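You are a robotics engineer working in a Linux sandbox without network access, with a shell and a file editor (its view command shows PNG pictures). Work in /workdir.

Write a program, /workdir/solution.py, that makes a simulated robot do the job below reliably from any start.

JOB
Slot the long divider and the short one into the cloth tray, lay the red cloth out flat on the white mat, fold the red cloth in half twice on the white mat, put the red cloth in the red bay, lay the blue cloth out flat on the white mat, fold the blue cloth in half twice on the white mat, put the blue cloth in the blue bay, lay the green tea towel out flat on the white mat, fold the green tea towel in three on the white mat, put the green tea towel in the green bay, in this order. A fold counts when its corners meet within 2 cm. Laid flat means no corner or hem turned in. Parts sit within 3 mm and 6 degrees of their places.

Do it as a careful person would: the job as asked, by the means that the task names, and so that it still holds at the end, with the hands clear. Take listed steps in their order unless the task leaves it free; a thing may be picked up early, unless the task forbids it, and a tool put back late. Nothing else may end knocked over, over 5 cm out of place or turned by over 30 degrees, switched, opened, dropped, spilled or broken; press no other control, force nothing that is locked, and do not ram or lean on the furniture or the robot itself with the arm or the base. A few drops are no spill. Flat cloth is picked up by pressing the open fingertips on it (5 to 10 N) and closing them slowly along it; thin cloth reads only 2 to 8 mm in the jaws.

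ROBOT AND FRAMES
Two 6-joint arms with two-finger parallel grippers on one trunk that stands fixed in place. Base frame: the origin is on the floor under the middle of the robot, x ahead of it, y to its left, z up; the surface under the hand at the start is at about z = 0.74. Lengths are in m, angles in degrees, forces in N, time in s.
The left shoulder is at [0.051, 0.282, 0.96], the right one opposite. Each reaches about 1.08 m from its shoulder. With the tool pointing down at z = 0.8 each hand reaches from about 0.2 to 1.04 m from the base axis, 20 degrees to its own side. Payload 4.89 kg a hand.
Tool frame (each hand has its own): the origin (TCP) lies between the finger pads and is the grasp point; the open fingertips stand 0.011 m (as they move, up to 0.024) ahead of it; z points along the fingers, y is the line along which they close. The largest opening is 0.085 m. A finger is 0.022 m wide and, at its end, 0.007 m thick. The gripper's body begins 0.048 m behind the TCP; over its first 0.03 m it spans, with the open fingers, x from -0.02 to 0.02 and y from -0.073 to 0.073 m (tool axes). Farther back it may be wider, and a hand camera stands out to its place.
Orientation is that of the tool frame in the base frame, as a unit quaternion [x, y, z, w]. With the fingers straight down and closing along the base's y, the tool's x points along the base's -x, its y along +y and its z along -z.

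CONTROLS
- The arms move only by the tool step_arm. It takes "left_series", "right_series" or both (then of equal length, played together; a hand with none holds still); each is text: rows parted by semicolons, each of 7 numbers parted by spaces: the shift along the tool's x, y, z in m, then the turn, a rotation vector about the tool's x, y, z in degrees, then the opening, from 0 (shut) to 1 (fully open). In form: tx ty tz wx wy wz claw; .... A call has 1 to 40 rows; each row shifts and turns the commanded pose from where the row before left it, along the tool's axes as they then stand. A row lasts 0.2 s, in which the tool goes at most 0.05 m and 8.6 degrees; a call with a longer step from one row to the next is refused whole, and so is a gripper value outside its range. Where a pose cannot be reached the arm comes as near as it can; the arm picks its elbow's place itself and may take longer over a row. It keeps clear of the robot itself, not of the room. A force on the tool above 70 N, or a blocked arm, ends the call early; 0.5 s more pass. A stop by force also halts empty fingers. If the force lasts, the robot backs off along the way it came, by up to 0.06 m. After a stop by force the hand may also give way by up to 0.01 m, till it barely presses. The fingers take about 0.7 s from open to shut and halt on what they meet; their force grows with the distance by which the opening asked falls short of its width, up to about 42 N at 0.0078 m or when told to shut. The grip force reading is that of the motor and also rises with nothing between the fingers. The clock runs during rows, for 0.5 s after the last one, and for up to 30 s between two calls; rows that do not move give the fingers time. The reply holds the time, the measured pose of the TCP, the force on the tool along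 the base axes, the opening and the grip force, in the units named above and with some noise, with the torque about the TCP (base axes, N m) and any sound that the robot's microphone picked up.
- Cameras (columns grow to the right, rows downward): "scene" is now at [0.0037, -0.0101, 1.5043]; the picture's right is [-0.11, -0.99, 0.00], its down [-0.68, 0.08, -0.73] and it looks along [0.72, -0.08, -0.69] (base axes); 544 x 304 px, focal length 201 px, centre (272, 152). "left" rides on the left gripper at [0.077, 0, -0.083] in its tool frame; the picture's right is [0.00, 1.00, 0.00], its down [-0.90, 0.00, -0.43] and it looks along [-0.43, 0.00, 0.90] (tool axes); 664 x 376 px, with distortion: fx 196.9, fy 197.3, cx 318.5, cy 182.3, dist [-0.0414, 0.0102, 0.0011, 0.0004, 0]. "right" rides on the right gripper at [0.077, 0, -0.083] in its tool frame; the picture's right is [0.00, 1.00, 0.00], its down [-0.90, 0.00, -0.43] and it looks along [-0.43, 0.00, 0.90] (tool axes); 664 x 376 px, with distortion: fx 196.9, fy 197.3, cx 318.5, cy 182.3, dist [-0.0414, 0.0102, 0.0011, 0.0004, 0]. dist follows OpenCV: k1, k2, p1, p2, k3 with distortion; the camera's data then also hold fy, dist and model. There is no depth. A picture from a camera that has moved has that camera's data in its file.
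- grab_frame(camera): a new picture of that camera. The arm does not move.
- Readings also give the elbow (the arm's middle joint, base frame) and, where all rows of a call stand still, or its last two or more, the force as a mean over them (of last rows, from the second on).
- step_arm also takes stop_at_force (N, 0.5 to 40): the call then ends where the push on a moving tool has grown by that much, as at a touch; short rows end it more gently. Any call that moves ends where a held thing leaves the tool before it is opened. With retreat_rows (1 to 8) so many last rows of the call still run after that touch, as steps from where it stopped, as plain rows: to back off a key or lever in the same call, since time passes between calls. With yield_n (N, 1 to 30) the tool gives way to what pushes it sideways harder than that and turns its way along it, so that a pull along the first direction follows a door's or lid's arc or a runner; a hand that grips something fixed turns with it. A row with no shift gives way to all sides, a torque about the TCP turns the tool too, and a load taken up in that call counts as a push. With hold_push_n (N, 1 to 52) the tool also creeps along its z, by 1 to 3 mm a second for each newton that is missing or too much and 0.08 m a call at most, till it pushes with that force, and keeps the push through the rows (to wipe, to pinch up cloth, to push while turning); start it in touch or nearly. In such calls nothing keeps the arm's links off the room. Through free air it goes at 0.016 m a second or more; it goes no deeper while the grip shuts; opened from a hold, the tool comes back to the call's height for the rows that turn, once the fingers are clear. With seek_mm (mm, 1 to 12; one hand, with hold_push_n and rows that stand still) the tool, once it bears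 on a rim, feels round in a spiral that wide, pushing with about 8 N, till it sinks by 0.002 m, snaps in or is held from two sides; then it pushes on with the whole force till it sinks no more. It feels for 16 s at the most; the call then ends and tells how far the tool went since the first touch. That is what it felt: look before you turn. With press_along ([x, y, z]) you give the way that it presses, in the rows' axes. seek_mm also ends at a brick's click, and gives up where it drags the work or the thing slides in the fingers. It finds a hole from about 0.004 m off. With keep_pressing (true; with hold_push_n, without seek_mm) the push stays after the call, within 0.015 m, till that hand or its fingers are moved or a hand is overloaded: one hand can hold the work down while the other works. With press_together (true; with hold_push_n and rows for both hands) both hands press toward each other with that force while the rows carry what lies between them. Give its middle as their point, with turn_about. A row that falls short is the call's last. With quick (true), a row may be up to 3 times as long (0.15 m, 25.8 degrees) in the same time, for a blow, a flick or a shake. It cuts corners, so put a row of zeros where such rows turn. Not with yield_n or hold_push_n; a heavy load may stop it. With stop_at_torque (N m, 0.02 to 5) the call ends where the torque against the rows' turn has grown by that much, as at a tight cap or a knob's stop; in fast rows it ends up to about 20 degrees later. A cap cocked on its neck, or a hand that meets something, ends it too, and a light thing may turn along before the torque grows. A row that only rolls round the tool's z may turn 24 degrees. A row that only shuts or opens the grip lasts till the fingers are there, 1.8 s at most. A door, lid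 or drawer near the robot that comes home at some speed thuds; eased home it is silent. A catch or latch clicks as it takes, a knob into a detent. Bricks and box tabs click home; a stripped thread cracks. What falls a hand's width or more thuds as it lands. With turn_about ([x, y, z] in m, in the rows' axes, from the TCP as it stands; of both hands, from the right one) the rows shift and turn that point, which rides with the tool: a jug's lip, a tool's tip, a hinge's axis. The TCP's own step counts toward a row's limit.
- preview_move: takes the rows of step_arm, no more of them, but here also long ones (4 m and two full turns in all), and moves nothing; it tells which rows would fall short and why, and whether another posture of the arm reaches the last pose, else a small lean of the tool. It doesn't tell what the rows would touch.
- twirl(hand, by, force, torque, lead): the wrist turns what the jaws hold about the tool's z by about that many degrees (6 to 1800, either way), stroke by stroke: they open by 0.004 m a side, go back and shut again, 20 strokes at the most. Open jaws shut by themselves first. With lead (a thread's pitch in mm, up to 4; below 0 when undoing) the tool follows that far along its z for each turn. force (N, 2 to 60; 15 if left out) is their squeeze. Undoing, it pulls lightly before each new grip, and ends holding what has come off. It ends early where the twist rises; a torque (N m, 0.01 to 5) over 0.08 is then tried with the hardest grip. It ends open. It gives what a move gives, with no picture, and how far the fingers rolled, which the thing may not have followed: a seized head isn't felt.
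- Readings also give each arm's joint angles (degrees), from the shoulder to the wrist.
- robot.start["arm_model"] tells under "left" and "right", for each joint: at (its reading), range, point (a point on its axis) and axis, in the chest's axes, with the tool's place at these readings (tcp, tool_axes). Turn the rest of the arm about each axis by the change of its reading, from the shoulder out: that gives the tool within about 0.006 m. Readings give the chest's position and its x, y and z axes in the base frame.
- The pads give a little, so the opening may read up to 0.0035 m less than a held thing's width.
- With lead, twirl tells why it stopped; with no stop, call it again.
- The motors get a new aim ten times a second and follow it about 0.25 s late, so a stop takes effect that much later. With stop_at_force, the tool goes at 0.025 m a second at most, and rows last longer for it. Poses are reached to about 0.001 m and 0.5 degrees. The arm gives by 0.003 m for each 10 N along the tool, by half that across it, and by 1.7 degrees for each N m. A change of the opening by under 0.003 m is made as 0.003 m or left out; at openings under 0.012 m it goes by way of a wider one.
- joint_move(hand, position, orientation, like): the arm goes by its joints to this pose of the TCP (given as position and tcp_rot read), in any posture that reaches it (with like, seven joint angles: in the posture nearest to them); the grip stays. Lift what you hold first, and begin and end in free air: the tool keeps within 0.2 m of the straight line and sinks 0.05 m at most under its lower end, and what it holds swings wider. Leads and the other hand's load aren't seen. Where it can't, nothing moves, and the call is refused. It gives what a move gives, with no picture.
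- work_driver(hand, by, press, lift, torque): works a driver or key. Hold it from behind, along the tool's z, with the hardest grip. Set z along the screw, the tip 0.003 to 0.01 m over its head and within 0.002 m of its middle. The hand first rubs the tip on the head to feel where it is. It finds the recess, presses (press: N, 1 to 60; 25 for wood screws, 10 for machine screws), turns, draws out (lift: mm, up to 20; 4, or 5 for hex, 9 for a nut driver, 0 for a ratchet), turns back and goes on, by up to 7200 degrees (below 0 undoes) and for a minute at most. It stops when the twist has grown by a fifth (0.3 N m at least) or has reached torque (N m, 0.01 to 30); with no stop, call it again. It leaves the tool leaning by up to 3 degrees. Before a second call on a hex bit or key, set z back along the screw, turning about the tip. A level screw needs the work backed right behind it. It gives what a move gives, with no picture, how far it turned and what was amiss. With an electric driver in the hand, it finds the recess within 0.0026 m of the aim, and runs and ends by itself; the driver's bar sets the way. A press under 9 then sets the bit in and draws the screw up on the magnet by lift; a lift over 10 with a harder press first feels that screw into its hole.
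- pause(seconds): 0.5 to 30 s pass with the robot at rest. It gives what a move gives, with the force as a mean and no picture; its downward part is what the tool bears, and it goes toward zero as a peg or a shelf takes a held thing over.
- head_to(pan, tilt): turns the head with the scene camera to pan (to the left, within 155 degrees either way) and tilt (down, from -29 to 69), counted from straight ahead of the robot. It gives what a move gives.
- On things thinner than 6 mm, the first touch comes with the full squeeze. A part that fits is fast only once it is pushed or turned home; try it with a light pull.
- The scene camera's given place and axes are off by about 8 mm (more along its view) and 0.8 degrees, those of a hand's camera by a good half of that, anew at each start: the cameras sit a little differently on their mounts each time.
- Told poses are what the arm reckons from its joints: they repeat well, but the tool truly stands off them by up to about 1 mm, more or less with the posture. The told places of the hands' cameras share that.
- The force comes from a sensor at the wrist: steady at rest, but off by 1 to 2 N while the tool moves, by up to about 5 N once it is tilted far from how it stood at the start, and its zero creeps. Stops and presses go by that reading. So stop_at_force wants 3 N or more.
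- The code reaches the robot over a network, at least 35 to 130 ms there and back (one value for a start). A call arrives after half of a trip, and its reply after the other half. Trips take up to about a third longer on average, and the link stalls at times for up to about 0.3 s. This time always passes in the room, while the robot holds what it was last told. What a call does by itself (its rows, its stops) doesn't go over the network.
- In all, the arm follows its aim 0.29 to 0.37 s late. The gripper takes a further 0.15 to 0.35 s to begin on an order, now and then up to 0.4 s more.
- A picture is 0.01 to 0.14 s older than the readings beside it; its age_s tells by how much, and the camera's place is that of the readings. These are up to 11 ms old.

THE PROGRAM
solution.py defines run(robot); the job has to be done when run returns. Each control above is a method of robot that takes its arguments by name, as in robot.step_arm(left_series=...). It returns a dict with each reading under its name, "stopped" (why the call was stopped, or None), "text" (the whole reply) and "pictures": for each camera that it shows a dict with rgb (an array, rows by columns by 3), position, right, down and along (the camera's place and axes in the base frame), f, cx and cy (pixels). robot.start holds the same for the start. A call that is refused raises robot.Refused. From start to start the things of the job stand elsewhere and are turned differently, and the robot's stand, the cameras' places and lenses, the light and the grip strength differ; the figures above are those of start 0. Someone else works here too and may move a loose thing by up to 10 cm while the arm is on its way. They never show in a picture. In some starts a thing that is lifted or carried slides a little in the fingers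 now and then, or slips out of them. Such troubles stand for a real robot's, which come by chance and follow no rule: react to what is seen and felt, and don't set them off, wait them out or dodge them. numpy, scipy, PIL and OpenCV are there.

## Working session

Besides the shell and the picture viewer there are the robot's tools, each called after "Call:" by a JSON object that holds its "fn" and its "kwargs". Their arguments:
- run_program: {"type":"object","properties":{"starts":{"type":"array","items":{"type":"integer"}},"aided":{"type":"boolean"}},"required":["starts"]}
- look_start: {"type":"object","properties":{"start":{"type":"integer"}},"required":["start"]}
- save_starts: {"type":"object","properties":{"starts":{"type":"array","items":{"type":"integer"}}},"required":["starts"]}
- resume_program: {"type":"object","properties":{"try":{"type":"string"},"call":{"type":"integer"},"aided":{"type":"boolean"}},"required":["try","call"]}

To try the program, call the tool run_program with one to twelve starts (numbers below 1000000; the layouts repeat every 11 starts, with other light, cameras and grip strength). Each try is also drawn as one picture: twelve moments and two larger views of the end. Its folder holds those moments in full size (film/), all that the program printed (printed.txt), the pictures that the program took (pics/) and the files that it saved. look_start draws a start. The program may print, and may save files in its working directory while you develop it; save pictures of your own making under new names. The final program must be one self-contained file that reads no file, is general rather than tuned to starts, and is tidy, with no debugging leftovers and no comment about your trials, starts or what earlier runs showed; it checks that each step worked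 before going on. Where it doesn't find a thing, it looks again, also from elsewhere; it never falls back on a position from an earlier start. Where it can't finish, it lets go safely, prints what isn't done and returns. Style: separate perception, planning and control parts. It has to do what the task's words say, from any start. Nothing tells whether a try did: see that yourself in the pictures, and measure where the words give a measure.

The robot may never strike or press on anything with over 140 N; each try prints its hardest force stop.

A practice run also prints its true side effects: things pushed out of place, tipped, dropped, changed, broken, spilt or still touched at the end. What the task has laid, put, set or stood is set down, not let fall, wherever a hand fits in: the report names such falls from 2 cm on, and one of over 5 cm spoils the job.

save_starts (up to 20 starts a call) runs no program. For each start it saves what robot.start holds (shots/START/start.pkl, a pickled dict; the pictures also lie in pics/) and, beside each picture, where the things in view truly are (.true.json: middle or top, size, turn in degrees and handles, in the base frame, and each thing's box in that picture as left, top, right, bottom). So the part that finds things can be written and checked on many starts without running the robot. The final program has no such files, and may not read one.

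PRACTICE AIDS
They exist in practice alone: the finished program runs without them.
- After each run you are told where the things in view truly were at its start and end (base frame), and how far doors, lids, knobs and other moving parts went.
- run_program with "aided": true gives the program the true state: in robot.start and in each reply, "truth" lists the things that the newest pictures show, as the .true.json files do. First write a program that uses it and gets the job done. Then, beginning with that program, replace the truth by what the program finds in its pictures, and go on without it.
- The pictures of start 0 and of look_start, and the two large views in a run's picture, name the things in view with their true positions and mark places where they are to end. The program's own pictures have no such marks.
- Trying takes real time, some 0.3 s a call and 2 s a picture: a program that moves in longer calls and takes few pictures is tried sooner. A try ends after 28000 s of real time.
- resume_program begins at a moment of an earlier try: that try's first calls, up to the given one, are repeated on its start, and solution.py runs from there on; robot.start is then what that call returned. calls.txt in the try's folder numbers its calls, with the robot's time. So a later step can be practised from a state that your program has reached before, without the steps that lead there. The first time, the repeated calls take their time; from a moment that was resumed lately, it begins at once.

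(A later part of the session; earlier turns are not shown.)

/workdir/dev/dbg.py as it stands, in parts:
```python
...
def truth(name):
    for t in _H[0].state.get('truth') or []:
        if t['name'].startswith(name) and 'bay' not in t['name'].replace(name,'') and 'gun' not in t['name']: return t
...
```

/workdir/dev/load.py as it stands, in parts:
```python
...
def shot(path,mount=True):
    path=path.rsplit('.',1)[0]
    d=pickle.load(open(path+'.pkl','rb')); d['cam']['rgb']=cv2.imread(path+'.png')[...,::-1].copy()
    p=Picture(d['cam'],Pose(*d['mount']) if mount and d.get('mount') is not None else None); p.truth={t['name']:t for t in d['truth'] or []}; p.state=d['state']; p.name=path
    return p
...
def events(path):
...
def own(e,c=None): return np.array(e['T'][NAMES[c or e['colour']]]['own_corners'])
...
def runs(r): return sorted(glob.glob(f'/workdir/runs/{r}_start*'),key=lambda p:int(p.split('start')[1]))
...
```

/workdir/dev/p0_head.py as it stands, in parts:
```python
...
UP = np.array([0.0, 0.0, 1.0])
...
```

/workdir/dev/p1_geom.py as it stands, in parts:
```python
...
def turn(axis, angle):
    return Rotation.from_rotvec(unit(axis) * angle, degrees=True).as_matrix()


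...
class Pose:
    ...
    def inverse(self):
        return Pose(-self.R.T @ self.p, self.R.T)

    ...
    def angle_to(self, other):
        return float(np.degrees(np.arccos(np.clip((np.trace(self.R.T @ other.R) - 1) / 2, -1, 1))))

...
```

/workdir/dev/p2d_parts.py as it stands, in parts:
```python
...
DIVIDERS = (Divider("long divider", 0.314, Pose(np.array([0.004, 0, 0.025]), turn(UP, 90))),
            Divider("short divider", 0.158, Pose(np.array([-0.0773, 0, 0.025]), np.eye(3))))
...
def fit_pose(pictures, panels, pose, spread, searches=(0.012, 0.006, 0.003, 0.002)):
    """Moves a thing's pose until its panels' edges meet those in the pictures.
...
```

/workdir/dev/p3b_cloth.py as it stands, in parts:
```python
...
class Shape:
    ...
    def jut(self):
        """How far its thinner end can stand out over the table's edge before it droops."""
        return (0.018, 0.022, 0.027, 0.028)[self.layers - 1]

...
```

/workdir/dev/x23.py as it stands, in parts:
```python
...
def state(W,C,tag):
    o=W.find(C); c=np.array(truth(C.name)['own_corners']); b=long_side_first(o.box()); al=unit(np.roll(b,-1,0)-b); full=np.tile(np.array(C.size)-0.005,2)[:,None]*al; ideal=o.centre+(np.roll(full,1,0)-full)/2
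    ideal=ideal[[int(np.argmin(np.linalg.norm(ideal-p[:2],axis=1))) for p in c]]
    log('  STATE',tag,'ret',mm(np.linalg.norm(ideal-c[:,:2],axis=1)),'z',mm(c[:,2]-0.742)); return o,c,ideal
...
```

View /workdir/v/a.png

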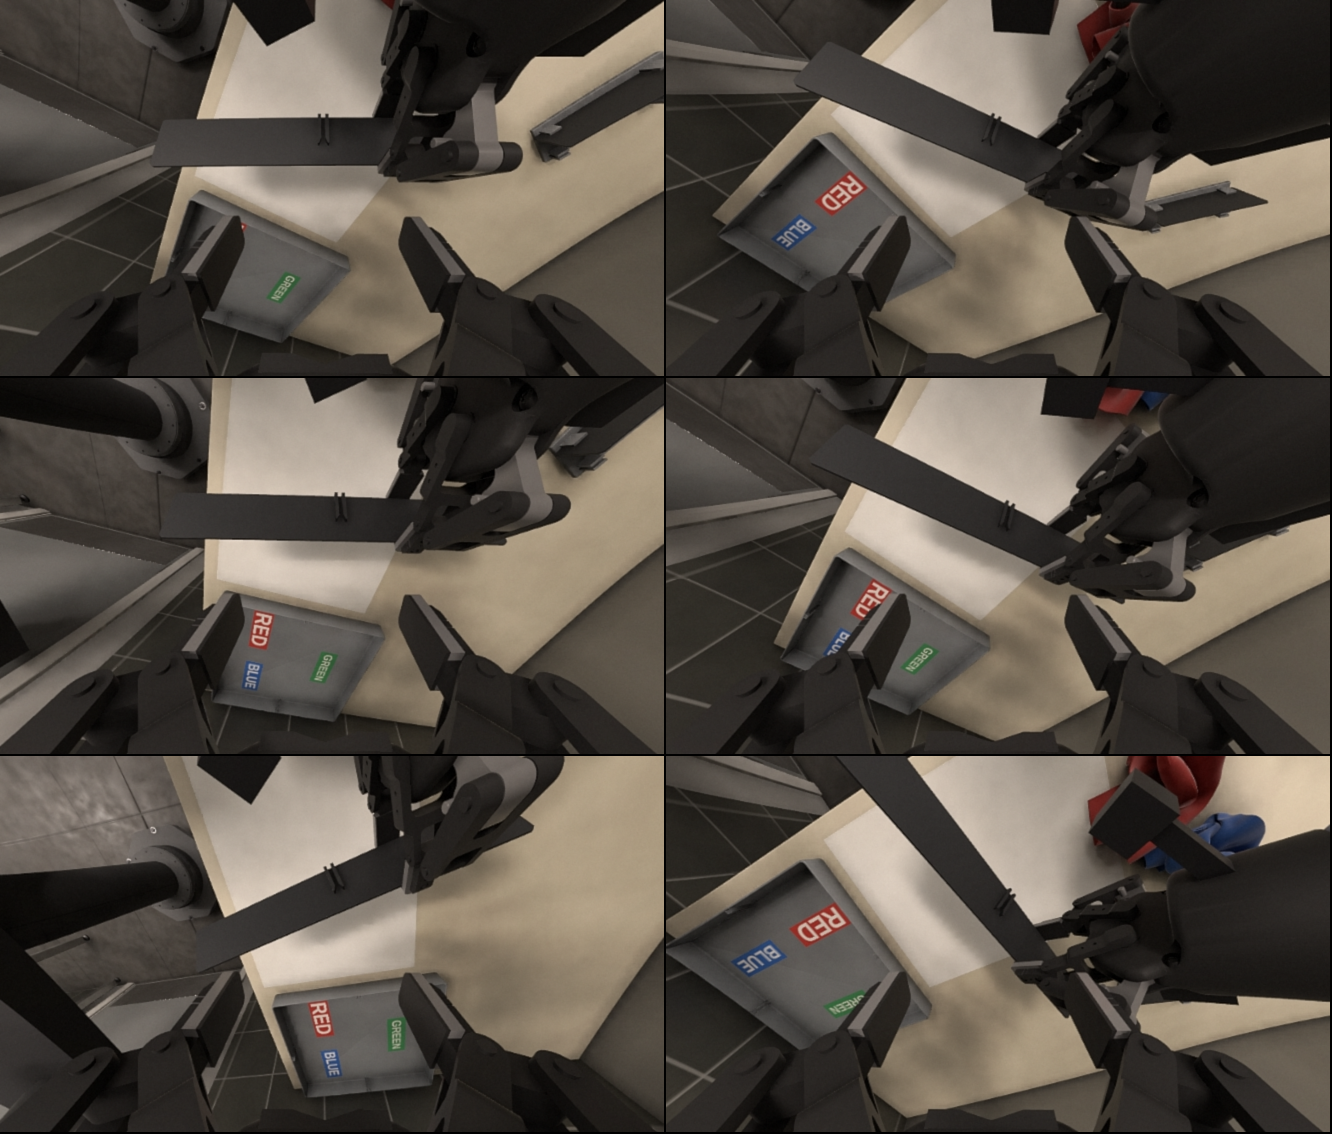

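```bash
cd /workdir; cat > /tmp/t75.py <<'EOF'
exec(open('/workdir/dev/load.py').read())
F=sorted(glob.glob('/workdir/runs/052_start147/g01[0-3]*_right.png'))[:12]; P=[shot(f) for f in F]; D=DIVIDERS[0]
def hand(p): return Pose(np.array(p.state['left_position']),Rotation.from_quat(p.state['left_tcp_rot']).as_matrix())
t=P[0].truth['long divider']; best=None
for s in(45,-45):
  for y in(0,180):
    g=Pose(np.array(t['centre']),turn(UP,t['yaw']+y)@turn([1,0,0],s)); seen,ag=fit_pose(P[:2],[D.panel],g,[0.01,0.005,0,5,0,6],(0.03,0.012,0.006,0.003,0.002)); print(s,y,ag,seen.p,seen.R[:,2])
    if seen.R[2,2]>0 and (best is None or np.nansum(ag)>best[0]): best=(np.nansum(ag),seen)
grip=hand(P[0]).inverse()@best[1]
for k in range(2,11):
    g=hand(P[k])@grip; seen,ag=fit_pose(P[k:k+2],[D.panel],g,[0.01,0.005,0,5,0,6],(0.03,0.012,0.006,0.003,0.002)); print(F[k][-16:],ag,(g.inverse()@seen).p,round(g.angle_to(seen),1),seen.p-P[k].truth['long divider']['centre'])
EOF
python /tmp/t75.py; sed -n 1,199p dev/p3a_parts.py | grep -n "def handover" -A42
```

```text
45 0 [0.549 0.273 0.755 0.214] [ 0.736 -0.034  0.867] [-0.487  0.812  0.322]
45 180 [0.696 0.143 0.637 0.727] [ 0.726 -0.037  0.868] [ 0.402 -0.669  0.626]
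-45 0 [0.696 0.727 0.637 0.143] [ 0.726 -0.037  0.868] [ 0.402 -0.668  0.626]
-45 180 [0.549 0.214 0.755 0.273] [ 0.736 -0.034  0.867] [-0.487  0.812  0.323]
/g0112_right.png [0.689 0.091 0.696 0.071] [ 0.    -0.001 -0.   ] 12.9 [-0.016 -0.002  0.002]
/g0114_right.png [0.808 0.333 0.657 0.   ] [-0.016  0.     0.   ] 3.6 [0.    0.001 0.001]
/g0116_right.png [0.807 0.429 0.716 0.   ] [-0.014  0.     0.   ] 5.8 [-0.001  0.001  0.001]
/g0118_right.png [0.829   nan 0.795   nan] [-0. -0. -0.] 6.3 [-0.015 -0.003  0.002]
/g0120_right.png [0.736 0.143 0.703 0.143] [-0.001 -0.001  0.   ] 9.1 [-0.014 -0.002  0.002]
/g0125_right.png [0.708 0.091 0.716 0.071] [-0.001 -0.001  0.   ] 11.1 [-0.014 -0.002  0.002]
/g0127_right.png [0.808 0.25  0.657 0.   ] [-0.013 -0.001  0.   ] 7.8 [-0.002  0.001  0.002]
/g0129_right.png [0.798 0.429 0.753 0.   ] [-0.015 -0.     0.   ] 6.4 [-0.     0.001  0.001]
/g0131_right.png [0.821   nan 0.821   nan] [-0.    -0.001  0.   ] 7.1 [-0.014 -0.002  0.002]
163:    def handover(self, divider, grip, pose):
164-        """(the giver's way, the other hand's grip) for passing on a divider that is held at this pose, or None."""
165-        taker = other_side(grip.side)
166-        wanted = self.slotting_grips(divider) if taker == "right" else self.end_grips(taker, divider)
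167-        wanted = [(cost, w) for cost, w in wanted if abs(w.bite[0] - grip.bite[0]) > 0.055 and w.bite[0] * grip.bite[0] <= 0]
168-        tilt = turn([1, 0, 0], -45 * np.sign(grip.tool.R[1, 2]) * grip.on_edges)
169-        options = []
170-        for (cost, take), yaw, shift in itertools.product(wanted, range(0, 360, 15), (0.0, 0.1)):
171-            wrists = turn(UP, yaw) @ tilt @ (grip.tool.backed(0.2).p - take.tool.backed(0.2).p)
172-            uncrossed = unit(wrists[:2])[1] * (1 if grip.side == "left" else -1)
173-            if uncrossed > 0.2:
174-                swing = wrap(yaw - bearing(pose.R[:, 0]))
175-                options.append((cost + 3 * (1 - uncrossed) + (swing / 120) ** 2 + 5 * shift, take, yaw, shift))
176-        for _, take, yaw, shift in sorted(options, key=lambda option: option[0]):
177-            meet = Pose(self.meeting + [0, shift, 0], turn(UP, yaw) @ tilt)
178-            tools = {grip.side: meet @ grip.tool, taker: meet @ take.tool}
179-            if (all(self.reach.fits(s, p) and self.reach.fits(s, p.backed(0.06)) for s, p in tools.items())
180-                    and self.reach.apart(tools) > 0.018):
181-                way = self.way(grip, pose, meet)
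182-                if way:
183-                    return way, take
184-        return None
185-
186-    def to_mat(self, grip, pose):
187-        """The tool's way for bringing a held divider over the mat, upright and facing the robot if that can be."""
188-        goals = sorted((Pose(self.meeting, turn(UP, yaw)) for yaw in (90, -90)), key=pose.angle_to) * (not grip.on_edges)
189-        ways = (self.way(grip, pose, goal) for goal in goals + [Pose(self.meeting, pose.R)])
190-        return next(filter(None, ways), [pose @ grip.tool])
191-
192-    def to_seat(self, divider, grip, pose, tray):
193-        """(the tool's way to over the divider's seat, that seat the right way round for this grip)."""
194-        seats = [tray @ divider.seat @ Pose(np.zeros(3), turn(UP, flip)) for flip in (0, 180)]
195-        for seat in sorted(seats, key=pose.angle_to):
196-            way = self.way(grip, pose, Pose(at_height(seat.p, CARRY_Z), seat.R))
197-            if way and self.reach.fits(grip.side, seat @ grip.tool):
198-                return way, seat
199-        raise Setback(f"there is no way to bring the {divider.name} to its slots")
```

```bash
cd /workdir; for s in 141 152; do echo == $s; awk '/DONE blue/{p=1} p{print}' runs/052_start$s/log.txt | grep -E "^  (VIEW|PLAN (lift|over|comb|shift)|TUG|SETB|SCOOP|PRESENTED)|LOST|passed" | sed 's/true.*//; s/cost.*stale/stale/; s/VIEW green//' | cut -c1-110 | paste -sd' ' | sed 's/ \(0\.[0-9]* 0\.[0-9]* at\)/\n\1/g' | sed 's/  */ /g' | cut -c1-170; done
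```

```text
== 141
 
0.23 0.21 at [-38, 456] box [189, 136] n 77 16 PLAN lift c 0.87 d-90 s-24 stale 0 [] 0.7s 
0.38 0.36 at [11, 17] box [360, 136] n 145 74 PLAN lift h 0.17 d0 s13 stale 0 [] 1.3s 
0.53 0.52 at [45, -17] box [387, 179] n 199 90 PLAN lift h 0.19 d25 s16 stale 0 [] 0.4s 
0.45 0.45 at [105, 11] box [299, 197] n 171 63 PLAN lift h 0.15 d-180 s18 stale 1 [] 0.5s 
0.79 0.79 at [-6, 29] box [325, 240] n 78 -89 PLAN comb 54 [('c', -139, 27), ('c', 54, 68), ('h', 91, 13)] 0.2s 
0.78 0.78 at [29, 91] box [317, 242] n 71 89 PLAN lift h 0.37 d-180 s2 stale 1 [('c', 87, 69), ('c', -98, 32)] 0.5s LOST {'l': 0.4, 'r': 2.5} LOST {'l': 0.4, 'r': 2.5} 
0.84 0.85 at [40, 47] box [321, 251] n 49 85 PLAN over 173 [('c', 34, 38), ('h', 175, 13), ('c', -101, 22)] 0.0s 
0.72 0.72 at [-22, 55] box [322, 239] n 107 83 PRESENTED None 
0.72 0.72 at [-22, 56] box [321, 239] n 102 83 PLAN lift h 0.19 d0 s-0 stale 1 [] 1.9s [675] step_arm 6s t=1627.4 l:[ 0.754 -0.173 1.017] o=0.0 F=[-0.2, -0.5, -0.4] r:[ 0
0.61 0.60 at [-3, 23] box [320, 223] n 157 -62 TUG ((array([ 0.637, -0.237]),), ['right'], [[568, -237], [499, -237], [430, -237], [361, -237], [369, -240] PLAN lift c 0.
0.51 0.50 at [10, 13] box [408, 149] n 136 -81 PLAN lift h 0.18 d25 s3 stale 3 [] 0.6s 
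0.53 0.54 at [97, 5] box [326, 211] n 160 56 PLAN lift c 0.03 d-90 s-27 stale 4 [] 0.5s 
0.42 0.40 at [-12, -43] box [332, 168] n 183 71 PLAN lift c 0.29 d90 s45 stale 5 [] 0.5s 
0.48 0.47 at [4, 17] box [393, 148] n 151 -77 PLAN lift c 0.24 d-90 s-20 stale 6 [] 0.4s 
0.44 0.43 at [10, 0] box [403, 170] n 215 76 PLAN lift c 0.41 d90 s-4 stale 7 [] 0.3s 
0.46 0.45 at [3, 16] box [398, 137] n 144 -77 PLAN lift c 0.22 d-90 s101 stale 8 [] 1.2s 
0.38 0.37 at [-12, -45] box [249, 168] n 112 68 PLAN lift c 0.45 d-90 s-115 stale 9 [] 0.1s 
0.32 0.30 at [-12, -53] box [266, 137] n 111 -65 PLAN lift c 2.91 d90 s-9 stale 10 [] 0.3s 
0.35 0.33 at [-4, 102] box [286, 138] n 119 88 PLAN lift c 0.53 d-90 s48 stale 11 [] 0.1s 
0.34 0.32 at [-10, -56] box [266, 149] n 135 -72 PLAN lift c 2.37 d90 s53 stale 12 [] 0.1s 
0.47 0.46 at [10, 68] box [264, 212] n 141 -51 PLAN lift h 0.57 d25 s-9 stale 0 [] 0.3s 
0.63 0.63 at [72, 53] box [257, 251] n 104 -56 PLAN lift h 0.22 d25 s1 stale 0 [] 1.4s 
0.61 0.61 at [85, 24] box [261, 240] n 94 -55 PLAN lift h 0.56 d0 s-28 stale 1 [] 0.3s 
0.61 0.61 at [80, 29] box [265, 243] n 102 -83 PLAN lift htop 0.15 d25 s-79 stale 2 [] 2.0s 
0.68 0.66 at [38, 85] box [298, 231] n 90 -70 PLAN lift h 0.05 d0 s-24 stale 0 [] 5.0s 
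0.8 0.82 at [16, 14] box [335, 243] n 78 82 PLAN lift h 0.12 d25 s-52 stale 0 [('h', -8, 10), ('c', 17, 54), ('c', -143, 32)] 1.0s 
0.87 0.87 at [23, 17] box [339, 242] n 80 31 
== 152
 
0.24 0.22 at [-31, 459] box [198, 136] n 82 16 PLAN lift c 0.93 d-90 s-23 stale 0 [] 0.3s 
0.48 0.47 at [13, 23] box [394, 167] n 211 78 PLAN lift h 0.05 d25 s22 stale 0 [] 2.5s 
0.48 0.51 at [87, 0] box [323, 195] n 159 56 PLAN lift h 0.14 d0 s-11 stale 0 [] 0.4s 
0.47 0.47 at [34, -49] box [326, 191] n 168 43 PLAN lift c 0.02 d-90 s-24 stale 1 [] 0.6s 
0.29 0.28 at [7, -51] box [276, 127] n 123 -85 PLAN lift c 0.75 d90 s-36 stale 2 [] 0.3s 
0.35 0.36 at [-9, 86] box [319, 110] n 66 89 PLAN lift h 1.03 d0 s2 stale 3 [] 0.2s 
0.4 0.41 at [70, 14] box [343, 115] n 58 -89 PLAN lift h 0.13 d25 s19 stale 4 [] 1.2s 
0.33 0.34 at [113, 59] box [268, 146] n 82 -80 PLAN lift c 0.18 d-90 s68 stale 5 [] 0.9s 
0.26 0.24 at [-18, -85] box [214, 131] n 81 -43 PLAN lift c 0.99 d-90 s104 stale 6 [] 0.3s 
0.34 0.33 at [6, -43] box [304, 125] n 93 -75 PLAN lift c 2.62 d90 s21 stale 7 [] 0.2s 
0.45 0.43 at [6, 27] box [397, 129] n 125 82 PLAN lift h 0.13 d180 s13 stale 0 [] 1.9s 
0.51 0.49 at [-50, 24] box [405, 175] n 220 90 PLAN lift h 0.26 d25 s-14 stale 0 [] 0.6s 
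0.68 0.67 at [78, 41] box [319, 232] n 120 -65 PLAN lift h 0.22 d25 s1 stale 0 [] 2.7s 
0.61 0.61 at [68, 19] box [329, 233] n 184 -73 PLAN lift h 0.23 d180 s-3 stale 1 [] 1.8s 
0.82 0.82 at [-6, 81] box [345, 226] n 61 -88 PLAN overhang -1 [('c', 124, 47), ('h', -178, 10), ('c', -28, 29)] 0.2s 
0.91 0.90 at [-8, 6] box [347, 235] n 47 -89 PLAN over -86 [('c', 110, 26), ('c', -48, 25)] 0.0s PRESENTED None 
0.91 0.90 at [-8, 6] box [348, 234] n 48 -89 PLAN over -86 [('c', 111, 26), ('c', -48, 24)] 0.0s PRESENTED None 
0.91 0.90 at [-8, 6] box [348, 235] n 48 -89 PLAN comb 110 [('c', 110, 26), ('c', -48, 25)] 0.2s 
0.92 0.92 at [-10, 10] box [344, 238] n 27 -89 PLAN lift h 1.20 d180 s-1 stale 3 [] 0.3s 
0.9 0.89 at [-6, 55] box [353, 231] n 26 89 PLAN over 180 [('c', -28, 18), ('h', 89, 12), ('c', -174, 17), ('c', 170, 17)] 0.0s 
0.85 0.85 at [-72, 52] box [347, 218] n 26 89 PRESENTED [[-10, 225], [-16, -120], [201, -107], [206, 223]] SCOOP 1 [2.0, 2.4] ok 
0.93 0.94 at [32, 15] box [346, 244] n 30 86 PLAN over 85 [('c', -159, 20)] 0.0s PRESENTED None 
0.93 0.94 at [32, 15] box [344, 244] n 30 85 PLAN overhang 4 [('c', -166, 22)] 0.2s 
0.93 0.93 at [2, 9] box [347, 240] n 27 89 PLAN over 89 [('c', -5, 16), ('c', -153, 16)] 0.0s 
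0.9 0.91 at [-18, 28] box [346, 236] n 24 0 
0.9 0.91 at [-20, 28] box [347, 238] n 29 1 PRESENTED [[-20, 141], [-25, -92], [316, -83], [320, 136]] 
0.9 0.90 at [-20, 28] box [347, 238] n 29 1 PLAN lift htop 0.14 d25 s-62 stale 8 [('c', -68, 16), ('c', 83, 17), ('c', 125, 17), ('h', -179, 9)] 2.6s 
0.9 0.91 at [-20, 38] box [351, 240] n 37 0 PLAN shift -89 [('c', -66, 17), ('c', 75, 23)] 0.2s 
0.92 0.93 at [4, 17] box [351, 239] n 31 -88 PLAN over 92 [('c', -137, 16), ('c', 1, 19)] 0.1s 
0.9 0.91 at [-19, 29] box [347, 238] n 29 0 PRESENTED [[-17, 145], [-23, -88], [317, -84], [323, 135]] 
0.9 0.91 at [-18, 29] box [346, 237] n 27 0 PLAN shift -89 [('c', -66, 16), ('c', 76, 19)] 0.2s 
0.91 0.92 at [3, 14] box [349, 238] n 29 -88 PLAN lift hdeep 1.66 d180 s-3 stale 12 [('c', -138, 17), ('c', -2, 16)] 1.3s 
0.81 0.82 at [-6, 2] box [350, 214] n 25 87 
```

```bash
cd /workdir; cat > /tmp/t76.py <<'EOF'
import sys
exec(open('/workdir/dev/load.py').read())
mm=lambda v:np.round(np.asarray(v)*1000).astype(int).tolist()
rows=[]
for r in sys.argv[1:]:
  for path in runs(r):
    E=events(path)
    for i,e in enumerate(E):
        if e['ev']=='scoop' and e['layers']==1 and e.get('stage','').startswith('fold'):
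            v=[x for x in E[:i] if x['ev']=='view'][-1]; a=[x for x in E[i:] if x['ev']=='view']
            if not a: continue
            a=a[0]; c0=own(v); P=v['points']; lo,hi=P[:,1].min(),P[:,1].max(); near=P[P[:,0]<0.60]
            f=(near[:,1]-lo)/(hi-lo); jut=0.572-near[:,0]; prof=[jut[abs(f-k)<0.03].max() if (abs(f-k)<0.03).any() else -0.03 for k in np.linspace(0.92,0.08,9)]
            ni=np.argsort(c0[:,0])[:2]; ni=ni[np.argsort(-c0[ni,1])]; c1=own(a)
            if e['colour']!='green':
                fi=np.argsort(c0[:,0])[2:]; fi=fi[np.argsort(-c0[fi,1])]; d=c1[ni]-c1[fi]; res=mm(np.linalg.norm(d[:,:2],axis=1))
            else:
                far=a['points'][:,0].max(); res=mm(far-c1[ni,0]-(0.125 if e['stage']=='fold1' else 0.005))
            rows.append((min(prof[1:-1]),f"{path[-12:]:12s} {e['colour'][0]} {e['stage']} {'ok  ' if e['ok'] else 'MISS'} res {res} held {e['held']} prof {mm(prof)} z {mm(c0[ni,2]-0.742)}"))
rows.sort()
for w,s in rows[:24]: print(s)
print(len(rows),'... others bad:')
for w,s in rows[24:]:
    if 'MISS' in s or max(map(abs,eval(s.split('res ')[1].split(' held')[0])))>15: print(s)
EOF
python /tmp/t76.py 052 048 041; python - <<'EOF'
exec(open('/workdir/dev/load.py').read())
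last=None
for e in events('/workdir/runs/052_start141'):
    t=e['T'].get('cloth tray')
    if t and (last is None or np.abs(np.array(t['centre'])-last).max()>0.0015): print(e['n'],e['ev'],e.get('what'),t['centre'],t['yaw']); last=np.array(t['centre'])
EOF
```

```text
/048_start33 r fold1 MISS res [206, 203] held [0.0, 0.0] prof [2, 4, 9, 3, 1, 0, -2, -3, -4] z [-1, -1]
/048_start33 r fold1 MISS res [207, 212] held [0.0, 0.0] prof [-3, 2, 5, 3, 2, 2, 2, 2, 2] z [-1, -1]
/048_start27 r fold1 ok   res [10, 17] held [2.1, 2.1] prof [9, 8, 6, 6, 10, 15, 19, 20, 10] z [-23, -15]
/048_start33 r fold1 MISS res [239, 236] held [1.1, 1.4] prof [9, 7, 10, 10, 11, 11, 8, 8, 12] z [-7, -9]
052_start139 r fold1 ok   res [4, 22] held [1.6, 2.4] prof [14, 14, 11, 9, 8, 9, 11, 12, 12] z [-5, -20]
052_start137 g fold1 ok   res [-18, 0] held [1.6, 2.1] prof [17, 14, 13, 12, 8, 8, 8, 9, 9] z [3, -20]
052_start140 g fold1 ok   res [-5, -3] held [1.5, 1.5] prof [14, 15, 10, 9, 8, 9, 16, 17, 20] z [-1, -4]
/048_start33 r fold1 ok   res [220, 30] held [4.3, 1.4] prof [10, 10, 11, 11, 11, 10, 8, 9, 9] z [-11, -18]
052_start140 b fold1 ok   res [12, 28] held [2.0, 1.5] prof [13, 17, 20, 19, 17, 11, 11, 9, 13] z [-16, 12]
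052_start137 r fold1 ok   res [8, 8] held [2.3, 2.1] prof [15, 14, 13, 12, 12, 11, 10, 9, 8] z [-21, -11]
052_start132 g fold2 ok   res [7, -2] held [2.0, 2.0] prof [9, 9, 10, 11, 12, 17, 19, 21, 24] z [-18, -3]
052_start135 g fold1 ok   res [2, 5] held [1.6, 2.0] prof [13, 17, 16, 17, 17, 14, 10, 10, 19] z [14, -3]
/048_start32 b fold1 ok   res [21, 7] held [1.6, 1.6] prof [15, 10, 13, 15, 15, 15, 15, 14, 14] z [-3, -12]
052_start132 b fold1 MISS res [229, 226] held [0.8, 10.4] prof [17, 16, 17, 15, 13, 12, 11, 12, 12] z [-8, -13]
/048_start36 b fold1 ok   res [13, 2] held [1.9, 1.7] prof [17, 16, 13, 11, 12, 13, 15, 16, 15] z [-19, 15]
052_start141 b fold1 ok   res [10, 20] held [1.5, 1.5] prof [16, 14, 17, 16, 19, 18, 17, 12, 19] z [-13, 4]
052_start132 b fold1 ok   res [6, 8] held [1.6, 2.0] prof [20, 18, 17, 14, 13, 12, 12, 13, 14] z [-11, -17]
/048_start25 r fold1 ok   res [8, 10] held [1.6, 2.0] prof [12, 12, 14, 16, 17, 17, 12, 19, 19] z [-8, 5]
/048_start22 b fold1 ok   res [20, 18] held [1.9, 1.9] prof [12, 16, 16, 16, 15, 15, 14, 13, 12] z [12, -8]
052_start134 g fold2 ok   res [-3, 0] held [1.5, 1.9] prof [21, 21, 22, 22, 18, 15, 13, 17, 21] z [-10, -11]
/048_start30 b fold1 ok   res [6, 1] held [1.7, 1.7] prof [18, 17, 13, 18, 18, 18, 19, 20, 20] z [-9, 6]
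/048_start32 r fold1 ok   res [6, 6] held [1.6, 1.6] prof [13, 13, 13, 15, 15, 14, 18, 19, 20] z [10, -2]
052_start145 r fold1 ok   res [9, 9] held [1.7, 1.7] prof [14, 17, 18, 18, 16, 15, 14, 13, 17] z [-1, 1]
052_start142 b fold1 ok   res [4, 7] held [1.6, 2.1] prof [11, 13, 14, 15, 16, 17, 18, 19, 20] z [1, -3]
68 ... others bad:
052_start137 g fold2 ok   res [2, 16] held [1.6, 1.6] prof [15, 15, 15, 16, 17, 18, 19, 19, 20] z [5, -7]
052_start141 b fold1 ok   res [1, 16] held [2.1, 1.5] prof [19, 19, 19, 19, 18, 18, 17, 16, 14] z [1, 8]
052_start152 r fold1 MISS res [230, 225] held [2.0, 5.9] prof [10, 21, 21, 21, 20, 19, 17, 16, 15] z [-11, -11]
/048_start26 b fold1 MISS res [246, 242] held [8.7, 1.5] prof [20, 19, 18, 17, 18, 19, 20, 20, 15] z [4, -12]
052_start140 g fold2 MISS res [208, 227] held [8.4, 1.5] prof [17, 20, 19, 18, 18, 18, 17, 18, 19] z [2, -11]
052_start141 r fold1 MISS res [230, 239] held [5.1, 6.1] prof [19, 21, 22, 22, 22, 21, 20, 20, 20] z [0, -7]
163 view None [0.77, -0.75, 0.757] -90.0
332 bay None [0.764, -0.747, 0.757] -89.0
```

```bash
cd /workdir; wc -l dev/p[0-9]*.py; cat dev/build.sh; tar czf bak/dev_052.tgz dev; ls bak
```

```text
    26 dev/p0_head.py
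   153 dev/p1_geom.py
    90 dev/p2_cam.py
   219 dev/p2b_cloth.py
   139 dev/p2c_bench.py
   253 dev/p2d_parts.py
   128 dev/p3_plan.py
   199 dev/p3a_parts.py
   153 dev/p3b_cloth.py
   340 dev/p3c_moves.py
   171 dev/p3c_rim.py
   140 dev/p3d_strategy.py
   100 dev/p4_ctl.py
    82 dev/p4b_mover.py
   280 dev/p4c_parts.py
   375 dev/p5_cloth.py
    28 dev/p6_job.py
  2876 total
#!/bin/bash
# usage: build.sh [extra files]; the parts first, then the extras
cd /workdir; cat dev/p[0-9]*.py "$@" > solution.py; python3 -m py_compile solution.py && wc -l solution.py
dev_036.tgz
dev_038.tgz
dev_040.tgz
dev_040b.tgz
dev_041.tgz
dev_044.tgz
dev_048.tgz
dev_050.tgz
dev_052.tgz
```

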